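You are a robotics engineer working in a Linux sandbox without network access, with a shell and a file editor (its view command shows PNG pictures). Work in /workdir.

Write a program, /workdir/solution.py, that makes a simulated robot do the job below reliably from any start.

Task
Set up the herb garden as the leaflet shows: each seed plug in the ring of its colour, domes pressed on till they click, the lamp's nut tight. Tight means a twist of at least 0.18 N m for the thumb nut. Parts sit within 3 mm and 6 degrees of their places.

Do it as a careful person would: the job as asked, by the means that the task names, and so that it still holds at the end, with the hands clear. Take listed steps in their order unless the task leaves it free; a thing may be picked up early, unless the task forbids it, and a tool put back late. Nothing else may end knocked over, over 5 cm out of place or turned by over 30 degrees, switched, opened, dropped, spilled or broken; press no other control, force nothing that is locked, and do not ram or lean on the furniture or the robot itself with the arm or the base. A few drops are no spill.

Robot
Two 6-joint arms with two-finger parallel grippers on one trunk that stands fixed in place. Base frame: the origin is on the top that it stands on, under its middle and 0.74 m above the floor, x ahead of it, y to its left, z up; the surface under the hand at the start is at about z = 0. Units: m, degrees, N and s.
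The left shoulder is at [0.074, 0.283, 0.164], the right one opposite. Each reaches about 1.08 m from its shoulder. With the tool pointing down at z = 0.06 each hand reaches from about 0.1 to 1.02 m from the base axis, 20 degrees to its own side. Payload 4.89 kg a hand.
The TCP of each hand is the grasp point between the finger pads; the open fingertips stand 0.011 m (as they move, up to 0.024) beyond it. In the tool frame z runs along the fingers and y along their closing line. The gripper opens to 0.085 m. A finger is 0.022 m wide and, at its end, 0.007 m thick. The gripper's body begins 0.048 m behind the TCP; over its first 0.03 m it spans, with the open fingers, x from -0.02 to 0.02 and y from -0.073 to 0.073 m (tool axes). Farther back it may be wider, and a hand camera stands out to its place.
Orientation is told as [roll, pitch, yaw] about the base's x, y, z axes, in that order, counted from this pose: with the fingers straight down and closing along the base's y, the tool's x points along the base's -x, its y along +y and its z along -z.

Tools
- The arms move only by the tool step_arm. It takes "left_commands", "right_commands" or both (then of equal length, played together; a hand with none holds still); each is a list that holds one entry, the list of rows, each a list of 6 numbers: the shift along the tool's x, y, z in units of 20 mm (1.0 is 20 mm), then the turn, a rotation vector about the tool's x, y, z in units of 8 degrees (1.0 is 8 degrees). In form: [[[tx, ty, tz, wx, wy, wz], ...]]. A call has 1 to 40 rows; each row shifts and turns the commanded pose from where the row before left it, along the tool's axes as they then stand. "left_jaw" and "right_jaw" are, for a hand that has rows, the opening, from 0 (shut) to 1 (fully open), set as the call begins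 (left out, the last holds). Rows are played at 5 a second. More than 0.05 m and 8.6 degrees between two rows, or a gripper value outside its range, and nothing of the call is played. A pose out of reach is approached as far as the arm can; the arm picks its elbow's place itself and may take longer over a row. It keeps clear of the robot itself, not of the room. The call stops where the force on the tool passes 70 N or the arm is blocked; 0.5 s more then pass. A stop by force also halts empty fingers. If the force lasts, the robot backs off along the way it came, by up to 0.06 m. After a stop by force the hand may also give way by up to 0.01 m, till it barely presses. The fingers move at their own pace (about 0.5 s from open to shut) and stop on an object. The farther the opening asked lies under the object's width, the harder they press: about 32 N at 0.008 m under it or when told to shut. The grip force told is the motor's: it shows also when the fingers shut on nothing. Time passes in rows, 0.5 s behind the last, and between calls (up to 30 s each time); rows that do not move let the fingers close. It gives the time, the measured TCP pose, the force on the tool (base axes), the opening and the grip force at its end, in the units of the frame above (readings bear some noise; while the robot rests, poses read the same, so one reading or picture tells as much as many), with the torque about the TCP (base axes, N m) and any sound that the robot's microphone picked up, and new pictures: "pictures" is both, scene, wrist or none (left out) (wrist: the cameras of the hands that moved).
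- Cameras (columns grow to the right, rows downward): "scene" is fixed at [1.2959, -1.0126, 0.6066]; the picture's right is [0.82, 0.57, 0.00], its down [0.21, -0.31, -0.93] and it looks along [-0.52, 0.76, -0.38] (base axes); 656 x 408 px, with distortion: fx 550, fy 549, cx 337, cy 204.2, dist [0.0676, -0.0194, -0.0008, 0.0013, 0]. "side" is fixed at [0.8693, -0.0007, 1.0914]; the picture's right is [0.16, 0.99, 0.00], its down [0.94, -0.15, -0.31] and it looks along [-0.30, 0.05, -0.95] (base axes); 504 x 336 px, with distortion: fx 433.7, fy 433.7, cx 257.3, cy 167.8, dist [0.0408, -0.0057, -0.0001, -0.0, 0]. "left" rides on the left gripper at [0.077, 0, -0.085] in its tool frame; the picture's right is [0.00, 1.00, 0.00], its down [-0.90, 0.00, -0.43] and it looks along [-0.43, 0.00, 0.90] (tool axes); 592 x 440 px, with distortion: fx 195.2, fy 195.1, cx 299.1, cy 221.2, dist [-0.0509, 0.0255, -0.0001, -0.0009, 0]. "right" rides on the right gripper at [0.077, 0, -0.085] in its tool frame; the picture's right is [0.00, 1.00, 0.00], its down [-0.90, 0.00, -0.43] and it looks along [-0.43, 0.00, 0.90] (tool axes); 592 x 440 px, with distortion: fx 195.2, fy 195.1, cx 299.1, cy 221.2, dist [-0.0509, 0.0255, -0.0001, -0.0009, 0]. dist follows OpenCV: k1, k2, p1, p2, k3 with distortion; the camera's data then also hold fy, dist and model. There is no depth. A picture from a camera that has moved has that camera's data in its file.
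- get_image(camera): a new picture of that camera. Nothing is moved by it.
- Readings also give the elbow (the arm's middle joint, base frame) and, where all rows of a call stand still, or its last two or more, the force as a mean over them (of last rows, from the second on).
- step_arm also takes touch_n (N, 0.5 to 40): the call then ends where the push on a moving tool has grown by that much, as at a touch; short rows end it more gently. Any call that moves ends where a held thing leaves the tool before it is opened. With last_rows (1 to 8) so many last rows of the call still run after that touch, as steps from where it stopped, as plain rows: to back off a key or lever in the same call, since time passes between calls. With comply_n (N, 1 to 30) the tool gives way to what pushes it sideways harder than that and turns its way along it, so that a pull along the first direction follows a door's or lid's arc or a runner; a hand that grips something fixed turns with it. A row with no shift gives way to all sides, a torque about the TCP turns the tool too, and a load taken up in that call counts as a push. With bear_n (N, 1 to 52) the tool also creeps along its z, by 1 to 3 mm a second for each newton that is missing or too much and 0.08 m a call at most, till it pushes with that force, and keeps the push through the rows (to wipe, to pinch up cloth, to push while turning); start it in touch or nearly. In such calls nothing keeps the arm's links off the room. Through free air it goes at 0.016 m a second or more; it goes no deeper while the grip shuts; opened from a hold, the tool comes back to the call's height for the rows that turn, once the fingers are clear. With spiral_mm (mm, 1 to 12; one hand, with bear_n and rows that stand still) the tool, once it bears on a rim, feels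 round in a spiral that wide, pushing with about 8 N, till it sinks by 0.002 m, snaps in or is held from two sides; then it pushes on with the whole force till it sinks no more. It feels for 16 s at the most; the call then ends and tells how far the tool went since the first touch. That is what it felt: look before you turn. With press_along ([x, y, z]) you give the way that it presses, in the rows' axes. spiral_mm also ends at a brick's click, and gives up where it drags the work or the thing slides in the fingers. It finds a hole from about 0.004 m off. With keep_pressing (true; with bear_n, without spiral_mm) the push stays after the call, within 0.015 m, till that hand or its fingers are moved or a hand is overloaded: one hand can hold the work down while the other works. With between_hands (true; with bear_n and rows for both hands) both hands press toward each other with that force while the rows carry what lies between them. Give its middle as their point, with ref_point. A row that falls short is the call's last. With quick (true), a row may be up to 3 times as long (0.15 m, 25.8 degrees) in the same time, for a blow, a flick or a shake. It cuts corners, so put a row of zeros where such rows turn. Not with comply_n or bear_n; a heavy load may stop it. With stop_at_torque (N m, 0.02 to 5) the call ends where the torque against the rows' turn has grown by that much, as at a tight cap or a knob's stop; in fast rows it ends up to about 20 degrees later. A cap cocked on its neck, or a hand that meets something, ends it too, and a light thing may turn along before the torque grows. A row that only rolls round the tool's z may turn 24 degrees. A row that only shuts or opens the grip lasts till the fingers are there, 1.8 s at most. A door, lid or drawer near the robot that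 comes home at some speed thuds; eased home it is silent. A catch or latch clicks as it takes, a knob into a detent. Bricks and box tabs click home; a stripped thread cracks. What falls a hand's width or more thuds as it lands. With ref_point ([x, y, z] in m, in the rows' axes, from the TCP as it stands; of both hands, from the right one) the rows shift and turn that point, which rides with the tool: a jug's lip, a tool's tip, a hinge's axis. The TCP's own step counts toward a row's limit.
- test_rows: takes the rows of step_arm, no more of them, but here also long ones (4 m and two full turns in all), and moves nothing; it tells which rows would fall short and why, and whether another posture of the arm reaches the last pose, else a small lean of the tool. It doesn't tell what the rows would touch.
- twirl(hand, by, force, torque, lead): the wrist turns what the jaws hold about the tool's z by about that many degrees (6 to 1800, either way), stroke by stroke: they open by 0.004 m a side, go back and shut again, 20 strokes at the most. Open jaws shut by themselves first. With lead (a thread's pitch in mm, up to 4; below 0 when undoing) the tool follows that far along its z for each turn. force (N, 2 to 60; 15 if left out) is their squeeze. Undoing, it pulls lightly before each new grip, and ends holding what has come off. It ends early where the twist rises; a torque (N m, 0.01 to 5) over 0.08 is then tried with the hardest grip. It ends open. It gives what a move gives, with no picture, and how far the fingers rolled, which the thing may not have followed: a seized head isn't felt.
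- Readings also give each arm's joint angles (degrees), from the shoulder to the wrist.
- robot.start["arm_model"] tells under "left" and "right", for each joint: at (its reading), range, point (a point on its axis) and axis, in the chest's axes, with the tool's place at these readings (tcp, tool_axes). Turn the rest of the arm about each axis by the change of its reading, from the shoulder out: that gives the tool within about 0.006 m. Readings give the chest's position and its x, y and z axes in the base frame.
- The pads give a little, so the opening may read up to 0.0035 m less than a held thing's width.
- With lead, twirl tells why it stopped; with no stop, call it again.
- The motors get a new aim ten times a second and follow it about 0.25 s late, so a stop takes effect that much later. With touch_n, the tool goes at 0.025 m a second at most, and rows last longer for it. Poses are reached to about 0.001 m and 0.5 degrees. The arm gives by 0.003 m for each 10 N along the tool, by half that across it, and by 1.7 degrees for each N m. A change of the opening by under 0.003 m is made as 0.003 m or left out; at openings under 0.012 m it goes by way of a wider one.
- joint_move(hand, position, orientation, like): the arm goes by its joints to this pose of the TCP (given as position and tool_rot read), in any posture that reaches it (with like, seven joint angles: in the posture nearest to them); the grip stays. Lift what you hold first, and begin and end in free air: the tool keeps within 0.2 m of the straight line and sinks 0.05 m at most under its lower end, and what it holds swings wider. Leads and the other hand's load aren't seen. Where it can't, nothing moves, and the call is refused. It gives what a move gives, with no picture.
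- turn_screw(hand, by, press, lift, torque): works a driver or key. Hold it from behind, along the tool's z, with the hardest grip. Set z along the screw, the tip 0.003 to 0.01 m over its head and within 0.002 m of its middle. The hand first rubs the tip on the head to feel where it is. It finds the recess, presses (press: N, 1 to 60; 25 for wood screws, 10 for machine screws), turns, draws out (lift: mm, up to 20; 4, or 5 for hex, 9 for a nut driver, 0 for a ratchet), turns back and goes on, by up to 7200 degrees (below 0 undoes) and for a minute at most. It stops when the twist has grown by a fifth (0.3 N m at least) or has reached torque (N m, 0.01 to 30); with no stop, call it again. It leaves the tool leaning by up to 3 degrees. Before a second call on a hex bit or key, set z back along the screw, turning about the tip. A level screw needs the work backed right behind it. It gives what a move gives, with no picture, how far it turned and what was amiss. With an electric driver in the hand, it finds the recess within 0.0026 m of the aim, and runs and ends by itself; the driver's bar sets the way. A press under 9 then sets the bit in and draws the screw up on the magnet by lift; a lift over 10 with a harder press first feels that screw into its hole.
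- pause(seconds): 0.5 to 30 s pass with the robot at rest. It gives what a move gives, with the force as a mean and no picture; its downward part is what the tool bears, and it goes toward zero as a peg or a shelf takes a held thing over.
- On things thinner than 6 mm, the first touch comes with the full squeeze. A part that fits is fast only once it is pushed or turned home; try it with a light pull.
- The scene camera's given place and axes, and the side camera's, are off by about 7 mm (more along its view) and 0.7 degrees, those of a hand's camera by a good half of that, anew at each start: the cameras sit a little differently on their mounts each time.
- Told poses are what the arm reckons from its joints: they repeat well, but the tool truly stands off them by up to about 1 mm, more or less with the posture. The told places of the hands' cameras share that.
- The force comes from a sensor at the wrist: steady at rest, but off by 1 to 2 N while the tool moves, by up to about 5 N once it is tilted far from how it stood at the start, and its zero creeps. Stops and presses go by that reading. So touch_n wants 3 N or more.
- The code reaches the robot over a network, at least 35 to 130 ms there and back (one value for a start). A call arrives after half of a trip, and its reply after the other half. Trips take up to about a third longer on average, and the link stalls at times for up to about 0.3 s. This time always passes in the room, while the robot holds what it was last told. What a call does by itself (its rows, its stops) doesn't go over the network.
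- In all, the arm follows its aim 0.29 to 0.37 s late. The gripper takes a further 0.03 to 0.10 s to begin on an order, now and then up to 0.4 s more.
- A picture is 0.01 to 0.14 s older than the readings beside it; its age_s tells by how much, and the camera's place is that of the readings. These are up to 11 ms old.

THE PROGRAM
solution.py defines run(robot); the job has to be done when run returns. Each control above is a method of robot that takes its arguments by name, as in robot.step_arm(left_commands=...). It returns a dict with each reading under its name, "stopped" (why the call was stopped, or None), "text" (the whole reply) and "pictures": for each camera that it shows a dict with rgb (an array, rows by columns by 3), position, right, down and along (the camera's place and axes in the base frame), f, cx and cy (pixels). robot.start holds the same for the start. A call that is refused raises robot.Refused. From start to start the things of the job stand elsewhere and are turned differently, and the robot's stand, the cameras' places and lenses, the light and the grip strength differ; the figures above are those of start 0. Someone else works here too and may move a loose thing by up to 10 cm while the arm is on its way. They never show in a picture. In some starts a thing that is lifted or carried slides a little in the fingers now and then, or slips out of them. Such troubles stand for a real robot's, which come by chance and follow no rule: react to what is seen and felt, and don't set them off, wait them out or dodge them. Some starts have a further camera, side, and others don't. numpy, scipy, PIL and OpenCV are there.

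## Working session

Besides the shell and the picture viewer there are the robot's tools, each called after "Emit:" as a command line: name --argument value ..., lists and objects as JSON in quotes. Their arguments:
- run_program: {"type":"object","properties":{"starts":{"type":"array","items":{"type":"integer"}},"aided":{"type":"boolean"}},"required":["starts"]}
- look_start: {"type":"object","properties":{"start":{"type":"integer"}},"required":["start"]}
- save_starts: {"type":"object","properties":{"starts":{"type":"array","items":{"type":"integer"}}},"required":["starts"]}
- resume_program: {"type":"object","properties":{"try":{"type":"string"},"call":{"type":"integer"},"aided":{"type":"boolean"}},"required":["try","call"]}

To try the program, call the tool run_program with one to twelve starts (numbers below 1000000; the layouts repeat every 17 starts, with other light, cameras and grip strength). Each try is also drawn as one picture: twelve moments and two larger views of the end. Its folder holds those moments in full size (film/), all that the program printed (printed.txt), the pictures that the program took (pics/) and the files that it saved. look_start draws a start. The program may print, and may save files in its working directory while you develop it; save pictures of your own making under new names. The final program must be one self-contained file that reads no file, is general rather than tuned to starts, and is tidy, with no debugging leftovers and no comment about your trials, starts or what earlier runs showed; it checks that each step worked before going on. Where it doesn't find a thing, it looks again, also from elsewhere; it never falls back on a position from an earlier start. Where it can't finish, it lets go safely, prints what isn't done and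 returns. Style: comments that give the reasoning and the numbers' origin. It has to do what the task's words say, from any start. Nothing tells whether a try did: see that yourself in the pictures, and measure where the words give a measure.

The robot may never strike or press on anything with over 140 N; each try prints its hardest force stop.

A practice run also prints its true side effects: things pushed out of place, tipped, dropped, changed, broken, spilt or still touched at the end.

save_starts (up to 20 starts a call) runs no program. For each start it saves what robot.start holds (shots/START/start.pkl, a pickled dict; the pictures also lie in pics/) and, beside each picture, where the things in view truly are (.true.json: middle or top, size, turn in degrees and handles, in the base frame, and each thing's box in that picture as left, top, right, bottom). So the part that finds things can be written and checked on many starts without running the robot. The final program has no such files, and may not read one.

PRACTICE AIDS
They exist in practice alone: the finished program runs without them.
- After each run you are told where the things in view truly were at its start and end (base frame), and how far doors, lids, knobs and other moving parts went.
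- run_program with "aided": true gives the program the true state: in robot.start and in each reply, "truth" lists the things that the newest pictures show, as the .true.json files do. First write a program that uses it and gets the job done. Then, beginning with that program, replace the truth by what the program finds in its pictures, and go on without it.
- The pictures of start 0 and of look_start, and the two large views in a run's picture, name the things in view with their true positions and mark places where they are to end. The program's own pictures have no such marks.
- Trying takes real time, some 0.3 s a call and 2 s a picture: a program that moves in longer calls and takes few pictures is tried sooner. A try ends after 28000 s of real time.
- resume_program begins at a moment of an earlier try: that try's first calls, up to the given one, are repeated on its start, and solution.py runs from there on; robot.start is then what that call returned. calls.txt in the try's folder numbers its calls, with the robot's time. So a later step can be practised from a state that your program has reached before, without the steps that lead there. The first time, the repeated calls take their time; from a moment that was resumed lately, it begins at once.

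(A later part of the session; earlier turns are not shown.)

```bash
cd /workdir && cat build.sh && wc -l src/* && cat src/1_shapes.py
```

```text
#!/bin/bash
# usage: build.sh [final | extra dev lines]
cd /workdir; cat src/[0-9]_*.py > solution.py
if [ "$1" != final ]; then cat dev/tail.py >> solution.py; echo "$1" >> solution.py; fi
python3 -m py_compile solution.py && wc -l solution.py
  347 src/1_shapes.py
  405 src/2_vision.py
  198 src/3_arm.py
  146 src/4_plan.py
  647 src/5_task.py
 1743 total
"""Set up the herb garden as its leaflet shows.

The leaflet's order is: deck on the tank, baskets in the rings, plugs in the
baskets, domes on the baskets, post in its socket, lamp on the post, thumb nut.

Every part is a small model made of convex pieces. The hand cameras find a part
by its colour and measure it by fitting the model's outline to the edges in the
picture. The fits of the kit leave about half a millimetre, much less than the
cameras are off on their mounts, so each camera is first calibrated on the tank.

Lengths are in metres and angles in degrees, but for the kit's own measures,
which are in millimetres. A pose is a 4 x 4 matrix in the robot's base frame.
"""

import collections
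import functools
import itertools
from dataclasses import dataclass, replace

import cv2
import numpy as np
from scipy.spatial import ConvexHull
from scipy.spatial.distance import cdist
from scipy.spatial.transform import Rotation

MM = 0.001
X, Y, Z = np.eye(3)


# ---------------------------------------------------------------- geometry

def unit(vectors):
    return vectors / (np.linalg.norm(vectors, axis=-1, keepdims=True) + 1e-12)


def frame(place=(0, 0, 0), axes=np.eye(3)):
    pose = np.eye(4)
    pose[:3, :3], pose[:3, 3] = axes, place
    return pose


def turn(axis, degrees):
    return frame(axes=cv2.Rodrigues(axis * np.radians(degrees))[0])


def shifted(pose, shift):
    return frame(shift) @ pose


def carry(pose, points):
    """Points given in a frame, as they lie in the frame that the pose is told in."""
    return points @ pose[:3, :3].T + pose[:3, 3]


def relative(base, pose):
    return np.linalg.solve(base, pose)


def turn_of(pose):
    """The pose's turn as a rotation vector in degrees."""
    return Rotation.from_matrix(pose[:3, :3]).as_rotvec(degrees=True)


def twist(amounts, pivot, axes=np.eye(3)):
    """The motion by three shifts along the axes and three turns (rad) about them at the pivot."""
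    spin = cv2.Rodrigues(axes @ amounts[3:])[0]
    return frame(pivot + axes @ amounts[:3] - spin @ pivot, spin)


def angle(a, b):
    return np.degrees(np.arccos(np.clip(unit(a) @ unit(b), -1, 1)))


def heading(pose):
    return np.degrees(np.arctan2(pose[1, 0], pose[0, 0]))


def upright(pose, height):
    return frame((*pose[:2, 3], height)) @ turn(Z, heading(pose))


# ------------------------------------------------------------------ models

def lathe(*profile, x=0.0, y=0.0):
    """Corners of a round body, from (radius, height) pairs in millimetres."""
    around = np.linspace(0, 2 * np.pi, 32, endpoint=False)
    # A polygon of 32 sides lies 0.3 % inside its circle on average.
    ring = 1.003 * np.c_[np.cos(around), np.sin(around), 0 * around]
    return MM * np.vstack([r * ring + (x, y, z) for r, z in profile])


def block(xs, ys, zs, corner=0.0):
    """Corners of a box given in millimetres, its upright edges rounded by `corner`."""
    rim = [(x - np.sign(np.cos(a)) * corner + corner * np.cos(a),
            y - np.sign(np.sin(a)) * corner + corner * np.sin(a))
           for a in np.radians(np.arange(9, 360, 18))
           for x, y in [(xs[int(np.cos(a) > 0)], ys[int(np.sin(a) > 0)])]]
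    return MM * np.unique([(x, y, z) for x, y in rim for z in zs], axis=0)


class Solid:
    """A convex body. Its outline shows where `colour` ends (None: any edge may be it)."""

    facing = None
    side = 1

    def __init__(self, points, colour=None, drawn=True):
        self.points, self.colour, self.drawn = points, colour, drawn
        self.planes = np.unique(ConvexHull(points).equations.round(6), axis=0)
        self.middle = (points.min(0) + points.max(0)) / 2
        self.radius = np.linalg.norm(points - self.middle, axis=1).max()


class Face:
    """A flat convex patch on a part. With side -1 it is a hole in `colour`."""

    drawn = True

    def __init__(self, points, colour=None, facing=Z, side=1):
        self.points, self.colour, self.facing, self.side = points, colour, facing, side


def white_box(xs, ys, zs, ways=(Z,)):
    """White plastic shows its colour only on the face that is up, so each face stands alone."""
    points = block(xs, ys, zs)
    faces = [Face(points[np.isclose(points @ way, (points @ way).max())], "white", way)
             for way in ways]
    return [Solid(points, "white", drawn=False), *faces]


@dataclass(eq=False)
class Kind:
    """What a part looks like, how it can lie and how it is handled (millimetres, degrees)."""

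    name: str
    colour: str
    pieces: list
    rests: tuple = ((X, 0),)        # the turns from upright in which it can lie
    spins: tuple = (0,)             # turns about its z that leave it the same
    grip: tuple = (0, 0, 0)         # the middle of the band that the pads take
    closings: tuple = ()            # (way, width) in which the pads may close on it
    reach: float = 0.0              # how far the fingertips go beyond the grip
    leans: tuple = (0,)             # of the tool on it when it stands; above 0 the camera is up
    entry: float = 0.0              # height over its seat at which it can first touch
    play: float = 0.0               # it is home if it stops no higher than this over its seat
    wobble: float = 0.3             # how far it can lean in its seat
    squeeze: float = 85.0           # the jaws are told to close so far under its width
    socket: "Kind" = None           # the tight hole that it goes into, if it has one
    slides: bool = False            # whether it goes the last of its way by its own weight

    def __post_init__(self):
        self.solids = [piece for piece in self.pieces if isinstance(piece, Solid)]
        self.centres = np.array([solid.middle for solid in self.solids])
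        self.radii = np.array([solid.radius for solid in self.solids])
        self.points = np.vstack([solid.points for solid in self.solids])
        self.middle = (self.points.min(0) + self.points.max(0)) / 2
        self.radius = np.linalg.norm(self.points - self.middle, axis=1).max()
        self.round = self.spins is ANY_SPIN


ANY_SPIN = tuple(range(0, 360, 15))
# To stand up what lies on its side, the tool shares the quarter turn between picking and setting.
ASLANT = (-30, -42, -54)
RING_PITCH, RING_Y = 80, 6
RINGS = {"green": -RING_PITCH, "purple": 0, "orange": RING_PITCH}
SOCKET_Y = 66.3


def all_round(width):
    return tuple((turn(Z, spin)[:3, 0], width) for spin in ANY_SPIN)


# All measures are the kit's own. A part's origin is at its foot; x runs along
# the row of rings, and y points to the back, where the post's socket is.
SOCKET = Kind("socket", "shade", [
    Solid(block((-15, 15), (55, 77.5), (0, 74)), "tank", drawn=False),
    Face(block((-11.4, 11.4), (SOCKET_Y - 7.4, SOCKET_Y + 7.4), (73.7,)), "shade"),
])

# Its foot is lost in its own shadow, so only the rims are drawn.
TANK = Kind("tank", "tank", [
    Solid(block((-130, 130), (-55, 55), (0, 75), 15.5), "tank", drawn=False),
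    Face(block((-130, 130), (-55, 55), (75,), 15.5), "tank"),
    Face(block((-125.9, 125.9), (-50.9, 50.9), (75,), 11.4)),
    Face(block((-15, 15), (55, 77.5), (74,)), "tank"),
    *SOCKET.pieces,
])

# The pads can take the deck only by its middle ring: the plate is wider than the jaws open.
DECK = Kind("deck", "white", [
    Solid(block((-125, 125), (-50, 50), (0, 7), 8), drawn=False),
    Solid(block((-130, 130), (-55, 55), (7, 11), 12), "white", drawn=False),
    Face(block((-130, 130), (-55, 55), (11,), 12), "white"),
    *[piece for colour, x in RINGS.items() for piece in (
        Solid(lathe((27, 11), (27, 21), x=x, y=RING_Y), colour),
        Face(lathe((21.5, 21), x=x, y=RING_Y), colour, side=-1))],
], grip=(0, RING_Y, 17), closings=all_round(54), reach=5.2, leans=(0, 12, 22), entry=7, play=2.5)

# The fingertips reach 5 mm below the flange, so it is let go over its seat.
# Its cone guides it the rest of the way.
BASKET = Kind("basket", "dark", [
    Solid(lathe((15, 0), (20.5, 45)), "dark"),
    Solid(lathe((25.8, 45), (25.8, 54)), "dark"),
    Solid(lathe((21, 54), (21, 60)), "dark"),
], rests=((X, 0), (X, 77), (X, 180)), spins=ANY_SPIN, grip=(0, 0, 49.5), closings=all_round(52),
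    reach=9.5, leans=(0, 15, 28, 40), entry=45, play=16, slides=True)

# Plants are spoilt by a hard grip: 5 mm under the width gives 18 N instead of 32.
PLUGS = {colour: Kind(f"{colour} plug", colour, [
    Solid(lathe((11.5, 0), (13, 11))),
    Solid(lathe((13.5, 11), (17.6, 46), (17.6, 70)), colour),
    Face(lathe((9, 70)), colour, side=-1),
], rests=((X, 0), (X, 83), (X, 180)), spins=ANY_SPIN, grip=(0, 0, 63), closings=all_round(35.2),
    reach=7, leans=(0, 15, 28), entry=55, play=13, squeeze=5, slides=True) for colour in RINGS}

DOME = Kind("dome", "clear", [
    Solid(lathe((23.2, 0), (23.8, 30), (21.5, 33.2), (8, 35.7)), "clear"),
], rests=((X, 0), (X, 90), (X, 180)), spins=ANY_SPIN, grip=(0, 0, 20), closings=all_round(48),
    reach=8.5, leans=(0, 15, 28, 40), entry=20, play=6.5)

# It lies flat and has to stand. Taken aslant, its upper end passes beside the palm.
POST = Kind("post", "white", [
    *white_box((-10.8, 10.8), (-6.9, 6.9), (0, 205), (X, Y, Z, -X, -Y, -Z)),
    Solid(lathe((2.7, 205), (2.7, 227)), "metal"),
], rests=((X, 90), (Y, 90)), spins=(0, 180), grip=(0, 0, 141),
    closings=((X, 22), (-X, 22), (Y, 14), (-Y, 14)), reach=13, leans=ASLANT,
    entry=50, play=4, wobble=1, socket=SOCKET)

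# Its origin is under the hole for the post's stud. It droops till the nut is tight.
LAMP = Kind("lamp", "white", [
    *white_box((-109.5, 109.5), (-77.2, -42.2), (12, 26.8)),
    *white_box((-15.5, 15.5), (-42.2, 15.2), (16, 23.8)),
    Solid(block((-15.5, 15.5), (-11.4, 11.4), (0, 16)), drawn=False),
    Face(lathe((3.4, 23.8)), "white", side=-1),
], grip=(0, -28.2, 20), closings=((X, 30.8), (-X, 30.8)), reach=11, leans=(0, 15),
    entry=38, play=3, wobble=4)

# Started on the stud it stands 6 mm over its seat, which is six turns of the thread.
NUT = Kind("nut", "dark", [
    Solid(lathe((8, 0), (8, 4)), drawn=False),
    Solid(lathe((14.6, 4), (14.6, 16)), "dark"),
], rests=((X, 0), (X, 90)), spins=ANY_SPIN, grip=(0, 0, 10), closings=all_round(29),
    reach=6, entry=14, play=9)

# An A3 sheet leaning back by 30 degrees, on a plate with two gussets. Its origin is
# under its lower edge. The points lie close, since the arms' room is measured to them.
SHEET = MM * np.array([(x, 148.5 * up, 7 + 257 * up) for x in np.linspace(-210, 210, 22)
                       for up in np.linspace(0, 1, 12)])
STAND = MM * np.array([(x, 183 - 63 * up, 213 * up) for x in (-127, 127)
                       for up in np.linspace(0, 1, 12)])
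LEAFLET = Kind("leaflet", "paper", [
    Solid(np.vstack([SHEET, STAND, block((-210, 210), (0, 193), (0,))]), "paper", drawn=False),
    Face(SHEET[[0, 11, -12, -1]], "paper", unit(np.array([0, -257, 148.5]))),
])

# The leaflet's steps. For each part: its name and kind, what takes it, and its seat on that.
STEPS = [
    [("deck", DECK, "tank", (0, 0, 68))],
    [(f"{colour} basket", BASKET, "deck", (x, RING_Y, -24)) for colour, x in RINGS.items()],
    [(f"{colour} plug", PLUGS[colour], f"{colour} basket", (0, 0, 4)) for colour in RINGS],
    [(f"{colour} dome", DOME, f"{colour} basket", (0, 0, 54)) for colour in RINGS],
    [("post", POST, "tank", (0, SOCKET_Y, 25))],
    [("lamp", LAMP, "post", (0, 0, 189))],
    # The drooping lamp pulls its hole forward of the stud by their play.
    [("thumb nut", NUT, "lamp", (0, 0.7, 24))],
]

# How many there are of each kind. Large things come first, so that once found
# they can be left out of the search for small ones of like colour.
KIT = {DECK: 1, LAMP: 1, POST: 1, BASKET: 3, **dict.fromkeys(PLUGS.values(), 1), NUT: 1, DOME: 3}


@dataclass(eq=False)
class Thing:
    kind: Kind
    pose: np.ndarray
    sure: float = 1.0   # how well the pictures bore it out when it was found
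    missed: int = 0     # how often the fingers have failed to get it where it lies

    @property
    def middle(self):
        return carry(self.pose, self.kind.middle)

    @property
    def points(self):
        return carry(self.pose, self.kind.points)

    @property
    def foot(self):
        return self.points[:, 2].min()

    @property
    def top(self):
        return self.points[:, 2].max()

    @property
    def tilt(self):
        return angle(self.pose[:3, 2], Z)

    def solids(self):
        return [(solid, self.pose) for solid in self.kind.solids]


def gap(first, second, far=0.03):
    """How far apart two things are at least, up to `far`; below 0 they may overlap.

    Two convex bodies are as far apart as their shadows on any line: tried are
    their faces' normals and the lines across the axes of both.
    """
    there = relative(first.pose, second.pose)
    ours, theirs = first.kind.solids, second.kind.solids
    apart = cdist(first.kind.centres, carry(there, second.kind.centres))
    close = np.argwhere(apart - first.kind.radii[:, None] - second.kind.radii < far)
    for i, j in close:
        across = np.cross(np.eye(3)[:, None], there[:3, :3].T).reshape(-1, 3)
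        across = unit(across[np.linalg.norm(across, axis=1) > 0.01])
        lines = np.vstack([ours[i].planes[:, :3], -theirs[j].planes[:, :3] @ there[:3, :3].T,
                           across, -across]).T
        far = min(far, ((carry(there, theirs[j].points) @ lines).min(0)
                        - (ours[i].points @ lines).max(0)).max())
    return far


def fingertip(opening):
    """How far the tips stand beyond the TCP: they swing on 57.5 mm links, from 11 mm when open."""
    return np.sqrt(0.0575 ** 2 - (opening / 2 - 0.0055) ** 2) - 0.033


def hand(tool, opening):
    return Thing(gripper(round(opening / MM)), tool)


@functools.cache
def gripper(millimetres):
    """The hand at this opening, in the tool's frame: palm, body, camera, pads and knuckles."""
    half, tip = millimetres / 2, fingertip(millimetres * MM) / MM
    pieces = [Solid(block((-22, 22), (-38, 38), (-100, -54))),
              Solid(lathe((40, -100), (40, -200))),
              Solid(block((-56, -25), (-22, 22), (-120, -84))),
              Solid(block((64, 106), (-16, 16), (-120, -80)))]
    pad = [(11, half, tip), (11, half + 7, tip), (11, half, tip - 38), (11, half + 11, tip - 38)]
    knuckle = [(19.5, half + 2, tip - 44), (19.5, half + 14, tip - 38), (19.5, half + 31, tip - 52),
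               (19.5, 62, -94), (19.5, 5, -88)]
    for outline, side in itertools.product((pad, knuckle), (1, -1)):
        pieces.append(Solid(MM * np.array([(s * x, side * y, z) for x, y, z in outline
                                           for s in (1, -1)])))
    return Kind("hand", None, pieces)
```

```bash
cd /workdir && cat src/2_vision.py
```

```text
# ------------------------------------------------------------------ vision

def ramp(values, start, end):
    return np.clip((values - start) / (end - start), 0, 1)


def colour_maps(rgb):
    """How much each pixel looks like each of the kit's colours, from 0 to 1.

    The table's wood fills much of every picture, so it serves as the white
    balance and the light meter. After that white plastic is neutral, and hue is
    told by u = log(green / red) and v = log(blue / green): wood (-0.16, -0.27),
    tank (0.25, -0.2), green (0.4, -0.75), purple (-0.3, 0.45), dome on wood (0.03, -0.13).
    """
    pixels = cv2.GaussianBlur(rgb.astype(np.float32), (0, 0), 0.7) + 4
    # Red is the first to run out of range in glare. On wood and orange alike u is 0.6 v.
    r, g, b = cv2.split(pixels)
    pixels[..., 0] += ramp(r, 240, 255) * (g * (g / b) ** 0.6 - r).clip(0)
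    r, g, b = pixels[::3, ::3].reshape(-1, 3).T
    wood = (abs(np.log(g / r) + 0.17) < 0.12) & (abs(np.log(b / g) + 0.28) < 0.11) & (g > 70)
    usual = np.array([1.17, 1.0, 0.76])
    level = np.median(np.c_[r, g, b][wood], axis=0) if wood.mean() > 0.02 else 170 * usual
    r, g, b = cv2.split(pixels * (usual / level).astype(np.float32))
    u, v = np.log(g / r), np.log(b / g)
    green = ramp(u - v, 0.5, 0.85) * ramp(u, 0.0, 0.15)
    tank = ramp(u, 0.04, 0.15) * (1 - ramp(u - v, 0.7, 1.0))
    top, low = np.maximum(np.maximum(r, g), b), np.minimum(np.minimum(r, g), b)
    plain = ramp(u - v, 0.35, 0.2) * ramp(v - u, 0.3, 0.15) * ramp(g, 0.5, 0.8)
    return {
        "green": green,
        "tank": tank,
        "purple": ramp(v - u, 0.1, 0.45),
        # Wood grows redder in the shade; orange is redder still at any brightness.
        "orange": ramp(0.44 * g - u - v, 0.98, 1.2) * ramp(u, -0.15, -0.25) * ramp(g, 0.25, 0.35),
        "white": ramp(v, -0.17, -0.06) * plain,
        "paper": ramp(v, -0.24, -0.16) * ramp(u, -0.14, -0.08) * plain,
        # Shadow on wood keeps the wood's hue; black plastic is neutral.
        "dark": ramp(top + 1.5 * (top - low), 0.95, 0.7) * (1 - tank * ramp(g, 0.15, 0.3))
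        * np.maximum(ramp(v, -0.32, -0.2), ramp(g, 0.22, 0.15)),
        "shade": ramp(g, 0.55, 0.15),
        "metal": ramp(v, -0.26, -0.15) * ramp(u, 0.15, 0.05),
        "clear": ramp(u, -0.12, -0.02) * ramp(u, 0.25, 0.15) * ramp(g, 0.4, 0.7),
    }


def sample(image, pixels):
    pixels = pixels.astype(np.float32)
    return cv2.remap(image, pixels[..., 0], pixels[..., 1], cv2.INTER_LINEAR)


class Camera:
    """How a hand camera sits on its tool: as told at the start, and as calibrated."""

    def __init__(self, picture, tool):
        axes = Rotation.from_matrix(np.c_[picture["right"], picture["down"], picture["along"]])
        self.told = self.mount = relative(tool, frame(picture["position"], axes.as_matrix()))


class View:
    """One picture of a hand camera, with the hand and its load as they stood in it."""

    def __init__(self, picture, camera, tool, opening, load=None):
        self.picture, self.camera, self.f = picture, camera, picture["f"]
        self.hand, self.load = hand(tool, opening), load and replace(load)
        self.size = np.array(picture["rgb"].shape[1::-1])
        self.lab = cv2.cvtColor(picture["rgb"].astype(np.float32) / 255, cv2.COLOR_RGB2Lab)
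        self.maps = colour_maps(picture["rgb"])

    @property
    def pose(self):
        return self.hand.pose @ self.camera.mount

    @property
    def eye(self):
        return self.pose[:3, 3]

    def project(self, points):
        """Pixels of these points by OpenCV's lens model; far off for points out of sight."""
        picture, local = self.picture, (points - self.eye) @ self.pose[:3, :3]
        x, y = (local[..., i] / np.maximum(local[..., 2], 1e-4) for i in (0, 1))
        k1, k2, p1, p2, k3 = picture.get("dist", np.zeros(5))
        r2 = np.minimum(x * x + y * y, 4.5)     # the model holds only as far as the corners
        radial = 1 + r2 * (k1 + r2 * (k2 + r2 * k3))
        tilt = 2 * (p1 * y + p2 * x).clip(-0.05, 0.05)
        return np.stack([self.f * (x * (radial + tilt) + p2 * r2) + picture["cx"],
                         picture.get("fy", self.f) * (y * (radial + tilt) + p1 * r2) + picture["cy"]],
                        axis=-1).clip(-1e4, 1e4)

    def shows(self, points, border=5):
        pixels = self.project(points)
        return ((pixels > border) & (pixels < self.size - border)).all(-1)

    def first_hit(self, points, solids, margin=0.0):
        """Along the rays through these points: the distance to the nearest solid and its colour."""
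        eye = self.eye
        rays = unit(points - eye)
        nearest, colours = np.full(len(rays), np.inf), np.full(len(rays), None)
        for solid, pose in solids:
            middle = carry(pose, solid.middle) - eye
            near = np.flatnonzero(middle @ middle - (rays @ middle).clip(0) ** 2
                                  < (solid.radius + 2 * margin) ** 2)
            normals = solid.planes[:, :3] @ pose[:3, :3].T
            outside = normals @ (eye - pose[:3, 3]) + solid.planes[:, 3] - margin
            if not len(near) or outside.max() < 0:      # the camera's own housing hides nothing
                continue
            slope = rays[near] @ normals.T
            cross = -outside / np.where(abs(slope) < 1e-9, 1e-9, slope)
            enter = np.where(slope < -1e-9, cross, 0).max(1)
            leave = np.where(slope < -1e-9, np.inf, cross).min(1)
            hit = (enter < leave) & (enter < nearest[near])
            nearest[near[hit]], colours[near[hit]] = enter[hit], solid.colour
        return nearest, colours


def silhouette(points, eye, step):
    """Points `step` radians apart round a convex body's outline, and the way out at each."""
    along = unit(points.mean(0) - eye)
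    across = unit(np.cross(along, np.eye(3)[np.argmin(abs(along))]))
    depth = (points - eye) @ along
    if depth.min() < 0.005:
        return np.empty((0, 3)), np.empty((0, 3))
    flat = (points - eye) @ np.c_[across, np.cross(along, across)] / depth[:, None]
    order = cv2.convexHull(flat.astype(np.float32) * 1000, returnPoints=False).ravel()
    corners = points[np.r_[order, order[0]]]
    way = np.r_[0, np.cumsum(np.linalg.norm(np.diff(unit(corners - eye), axis=0), axis=1))]
    count = max(12, int(way[-1] / step))
    at = np.interp((np.arange(count) + 0.5) * way[-1] / count, way, np.arange(len(way)))
    side = np.minimum(at.astype(int), len(order) - 1)
    edges = corners[side + 1] - corners[side]
    outline = corners[side] + (at - side)[:, None] * edges
    out = unit(np.cross(edges, outline - eye))
    return outline, out * np.sign(((outline - points.mean(0)) * out).sum(1))[:, None]


def contours(things, view, step):
    """For each piece that shows: it, its outline, the way out of its colour, and that colour."""
    eye = view.eye
    for thing in things:
        for piece in thing.kind.pieces:
            if not piece.drawn:
                continue
            points, colour = carry(thing.pose, piece.points), piece.colour
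            if piece.facing is not None:
                facing = thing.pose[:3, :3] @ piece.facing
                if facing @ unit(eye - points.mean(0)) < 0.12:
                    continue
                if colour == "white" and facing[2] < 0.6:   # a side takes the table's tint
                    colour = None
            outline, out = silhouette(points, eye, step)
            if len(outline):
                yield (piece, thing.pose), outline, out * piece.side, colour


def clear_contours(things, view, others):
    """The parts of the outlines that nothing hides and that stand against another colour."""
    solids = [s for thing in (*things, *others) if thing.kind is not DOME for s in thing.solids()]
    for (piece, pose), points, out, colour in contours(things, view, 2.5 / view.f):
        distance = np.linalg.norm(points - view.eye, axis=1)
        aside = out * (2 * distance / view.f)[:, None]
        rest = [(s, at) for s, at in solids if not (s is piece and at is pose)]
        inner, _ = view.first_hit(points - aside, rest)
        outer, behind = view.first_hit(points + aside, rest)
        fingers, _ = view.first_hit(points, view.hand.solids(), margin=1.5 * MM)
        # Rays two pixels aside meet the part's own faces a little nearer than the edge is.
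        keep = np.minimum(inner, outer) > 0.975 * distance
        keep &= (fingers > distance) & view.shows(points)
        if colour is not None and piece.side > 0:
            keep &= behind != colour
        if keep.any():
            yield points[keep], out[keep], colour


def find_edges(view, points, out, colour, reach):
    """How many pixels farther out the edge lies at each point, and how much it is to be believed.

    1 is an edge where the colour ends, 0.5 a clear one whose colour is lost to glare or shade.
    """
    size = (np.linalg.norm(points - view.eye, axis=1) / view.f)[:, None]
    start = view.project(points)
    across = view.project(points + size * out) - start
    along = view.project(points + size * np.cross(out, unit(points - view.eye))) - start
    steps = np.arange(-reach - 2, reach + 2.01, 1 / 3)
    lines = start[:, None] + steps[:, None] * across[:, None]
    profile = sum(sample(view.lab, lines + k * along[:, None]) for k in (-1, 0, 1)) / 3
    # Colour steps are taken over 4/3 pixel, the colour on either side 2 pixels off.
    change = np.linalg.norm(profile[:, 8:-4] - profile[:, 4:-8], axis=2)
    steps = steps[6:-6]
    fitting = np.ones_like(change)
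    if colour is not None:
        like = sample(view.maps[colour], lines)
        fitting = (like[:, :-12] - 0.75 * like[:, 12:]).clip(0.01)
    peaks = np.zeros(change.shape, bool)
    peaks[:, 1:-1] = (change[:, 1:-1] >= change[:, :-2]) & (change[:, 1:-1] > change[:, 2:])
    worth = peaks * np.sqrt(change) * fitting * np.exp(-0.5 * (steps / reach) ** 2)
    best = np.arange(len(points)), worth.argmax(1)
    weight = (change - 0.6 * change[best][:, None]).clip(0) * (abs(steps - steps[best[1], None]) < 1.4)
    # Grain makes steps of up to about 3 units of Lab.
    belief = np.where(fitting[best] > 0.15, change[best] > 3, 0.5 * (change[best] > 6)) * peaks[best]
    return (weight * steps).sum(1) / (weight.sum(1) + 1e-9), belief


def motion_rows(points, pull, pivot, axes):
    """Pixels that each edge point moves for each of the six amounts of twist()."""
    return np.c_[pull @ axes, np.cross(points - pivot, pull) @ axes]


def observe(things, view, others, reach):
    """Edge points, their pixels per metre outward, their offsets, and the belief in each."""
    rows = [(np.empty((0, 3)), np.empty((0, 3)), np.empty(0), np.empty(0))]
    for points, out, colour in clear_contours(things, view, others):
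        pull = out * (view.f / np.linalg.norm(points - view.eye, axis=1))[:, None]
        rows.append((points, pull, *find_edges(view, points, out, colour, reach)))
    return [np.concatenate(column) for column in zip(*rows)]


def agreement(things, view, others):
    """The share of the outline that the picture bears out to a pixel; 0 if little of it shows.

    Pieces, and the sides of a piece, count by the root of their length, since it
    is the small ones (stud, socket, a bar's ends) that tell what and where a thing
    is. An edge of no known colour says less than one with a colour.
    """
    borne_out = total = 0
    for points, out, colour in clear_contours(things, view, others):
        offsets, belief = find_edges(view, points, out, colour, 2)
        weight = np.sqrt(len(points)) * (1 if colour else 0.3)
        alike = (out @ out.T > 0.9).sum(1)
        borne_out += weight * np.average(belief * ramp(abs(offsets), 1.5, 0.9), weights=alike ** -0.5)
        total += weight
    return borne_out / max(total, 4)


def spread(shift, lift, tilt, spin):
    """How far a pose may be off: sideways and up in millimetres, tilt and spin in degrees."""
    return np.r_[MM * np.array([shift, shift, lift]), np.radians([tilt, tilt, spin])] + 1e-7


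def fit(things, views, others, doubt, reaches=(6, 4, 2, 2), about=None, camera=None):
    """Move the things as one body till their outlines lie on the edges in all the views.

    `doubt` is how far off their pose may be, along and about the axes of the
    frame `about` (the base's axes at their middle if left out). With `camera`,
    its mount is solved as well. Returns the agreement in the view where it is worst.
    """
    about = frame(things[0].middle) if about is None else about
    pivot, axes = about[:3, 3], about[:3, :3]
    # Mounts are off by some 5 mm and 0.5 degrees. Blur and bevels make a thing
    # look up to a pixel fatter or thinner, which must not be taken for nearer or farther.
    mount = spread(0, 0, 0, 0) if camera is None else spread(6, 6, 0.6, 0.6)
    doubt = np.r_[doubt, mount, np.full(len(views), 0.6)]
    total = np.zeros(len(doubt))
    for reach in reaches:
        rows, offsets = [], []
        for view, fatter in zip(views, np.eye(len(views))):
            points, pull, offset, belief = observe(things, view, others, reach)
            found = belief == 1
            rows.append(np.c_[motion_rows(points, pull, pivot, axes),
                              -motion_rows(points, pull, view.eye, view.pose[:3, :3]),
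                              np.tile(fatter, (len(points), 1))][found] * doubt)
            offsets.append(offset[found])
        rows, offsets, step = np.vstack(rows), np.concatenate(offsets), np.zeros(len(doubt))
        # Neighbouring points err alike, so each counts as good to a pixel only.
        for scale in (reach, reach / 2, reach / 4, reach / 5):
            weighted = rows.T / (1 + ((offsets - rows @ step) / scale) ** 2)
            step = np.linalg.solve(weighted @ rows + np.eye(len(doubt)), weighted @ offsets - total)
        total[:12] += step[:12]
        motion = twist((step * doubt)[:6], pivot, axes)
        pivot = carry(motion, pivot)
        for thing in things:
            thing.pose = motion @ thing.pose
        if camera is not None:
            camera.mount = camera.mount @ twist((step * doubt)[6:12], np.zeros(3))
    return min(agreement(things, view, others) for view in views)


def in_plain_sight(thing, view, others):
    """Whether the view shows enough of the thing, from steeply enough, to judge it by."""
    points = thing.points
    solids = [s for other in (view.hand, *others) if other.kind is not DOME for s in other.solids()]
    free = view.first_hit(points, solids)[0] > np.linalg.norm(points - view.eye, axis=1) - 3 * MM
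    inside = view.shows(points)
    return inside.mean() > 0.8 and (inside & free).mean() > 0.55 and angle(
        view.eye - thing.middle, Z) < 52


class Plan:
    """A picture laid flat on a level plane, where a thing that slides keeps its looks."""

    CELL = 2.5 * MM
    HALF = 0.55

    def __init__(self, view, height, others):
        self.view, self.height, self.others, self.maps = view, height, others, {}
        self.corner = view.eye[:2] - self.HALF
        steps = np.arange(0, 2 * self.HALF, self.CELL)
        x, y = np.meshgrid(self.corner[0] + steps, self.corner[1] + steps)
        self.points = np.dstack([x, y, np.full_like(x, height)])
        self.pixels = view.project(self.points)

    def map(self, colour):
        """That colour's map, less the hand and the known things that have the same colour."""
        if colour not in self.maps:
            alike = ("white", "paper", "clear") if colour in ("white", "clear") else (colour,)
            solids = self.view.hand.solids() + [s for thing in self.others for s in thing.solids()
                                                if s[0].colour in alike]
            coarse = self.points[1::3, 1::3]
            depth, _ = self.view.first_hit(coarse.reshape(-1, 3), solids, margin=4 * MM)
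            free = np.isinf(depth).reshape(coarse.shape[:2]).astype(np.float32)
            self.maps[colour] = (sample(self.view.maps[colour], self.pixels)
                                 * cv2.resize(free, self.points.shape[:2]))
        return self.maps[colour]

    def cells(self, points):
        """The cells in which these points show, and how much the plane magnifies them."""
        eye = self.view.eye
        scale = (eye[2] - self.height) / np.maximum(eye[2] - points[:, 2:], 0.02)
        return (eye[:2] + (points[:, :2] - eye[:2]) * scale - self.corner) / self.CELL, scale

    def blobs(self, kind, count):
        """Places where there is a patch of this kind's colour and about its size."""
        patch, size = self.map(kind.colour), kind.radius / self.CELL
        shrunk = cv2.resize(patch, None, fx=0.5, fy=0.5, interpolation=cv2.INTER_AREA)
        # The surround counts so much that the edge of a wide area, such as the floor, scores 0.
        standing_out = (cv2.GaussianBlur(shrunk, (0, 0), size / 10)
                        - 1.7 * cv2.GaussianBlur(shrunk, (0, 0), size / 2))
        places = self.points[::2, ::2]
        standing_out *= within_reach(places)
        for _ in range(count):
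            row, column = np.unravel_index(standing_out.argmax(), standing_out.shape)
            if standing_out[row, column] < 0.06:
                return
            yield places[row, column, :2]
            cv2.circle(standing_out, (int(column), int(row)), int(size / 2) + 1, 0, -1)

    def match(self, guesses, radius):
        """Slide each guess (a list of things) by up to `radius` to where its colours stand out most.

        Returns (contrast, shift) for each.
        """
        band = np.clip(guesses[0][0].kind.radius / 14, 3.5 * MM, 9 * MM)
        steps = np.arange(-radius, radius + 1e-6, max(0.8 * band, radius / 14))
        shifts = np.array([(x, y) for x in steps for y in steps if np.hypot(x, y) < 1.1 * radius])
        soft, results = {}, []
        for things in guesses:
            total, count = np.zeros(len(shifts)), 8
            step = 1.5 * band / np.linalg.norm(things[0].middle - self.view.eye)
            for _, points, out, colour in contours(things, self.view, step):
                if colour is None:
                    continue
                if colour not in soft:
                    soft[colour] = cv2.GaussianBlur(self.map(colour), (0, 0), 0.6 * band / self.CELL)
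                for sign in (1, -1):
                    cells, scale = self.cells(points - sign * band * out)
                    total += sign * sample(soft[colour],
                                           cells + shifts[:, None] * scale / self.CELL).sum(1)
                count += len(points)
            results.append((total.max() / count, np.r_[shifts[total.argmax()], 0]))
        return results


def within_reach(places):
    """The part of the table before the robot that the hands can work on from above."""
    return (places[..., 0] > 0.1) & (places[..., 0] < 0.85) & (abs(places[..., 1]) < 0.7)


def ways_to_lie(kind, rests, place, floor):
    """The kind at this place in these rests, in steps of turn that move its ends by 2 cm."""
    step = np.clip(np.degrees(0.02 / kind.radius), 8, 30)
    for axis, tilt in rests:
        spins = [0] if kind.round and tilt % 180 == 0 else np.arange(0, 360, step)
        for spin in spins:
            thing = Thing(kind, turn(Z, spin) @ turn(axis, tilt))
            thing.pose[:3, 3] = *(place - thing.middle[:2]), floor - thing.foot
            yield thing


def search(kind, view, others, floor, fallen=False):
    """Poses in which this kind fits the view when it lies at about that height, the surest first.

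    A thing that has fallen may lie in any of its rests, and may turn up in
    several, as from afar it looks much the same either way up.
    """
    rests = kind.rests if fallen else kind.rests[:1]
    plan = Plan(view, next(ways_to_lie(kind, rests, np.zeros(2), floor)).middle[2], others)
    found = []
    for place in plan.blobs(kind, 4 if kind.radius > 0.1 else 8):
        guesses = list(ways_to_lie(kind, rests, place, floor))
        matches = plan.match([[thing] for thing in guesses], max(0.7 * kind.radius, 0.02))
        ranked = sorted(zip(matches, guesses), key=lambda pair: -pair[0][0])
        tried = []
        for (contrast, shift), thing in ranked:
            if contrast < max(0.2, 0.65 * ranked[0][0][0]) or len(tried) == 5:
                break
            # The next step of turn leads to the same fit; other ways round deserve their own.
            axes = (2,) if kind.round else (0, 2)
            if any(all(angle(thing.pose[:3, i], pose[:3, i]) < 50 for i in axes) for pose in tried):
                continue
            tried.append(thing.pose)
            thing.pose = shifted(thing.pose, shift)
            sure = fit([thing], [view], others, spread(20, 4, 1, 15), reaches=(8, 6, 4, 2, 2))
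            if sure > 0.6 and within_reach(thing.middle) and view.shows(thing.points).mean() > 0.6:
                found.append((sure + 0.3 * contrast, thing))
    return [thing for _, thing in sorted(found, key=lambda pair: -pair[0])]
```

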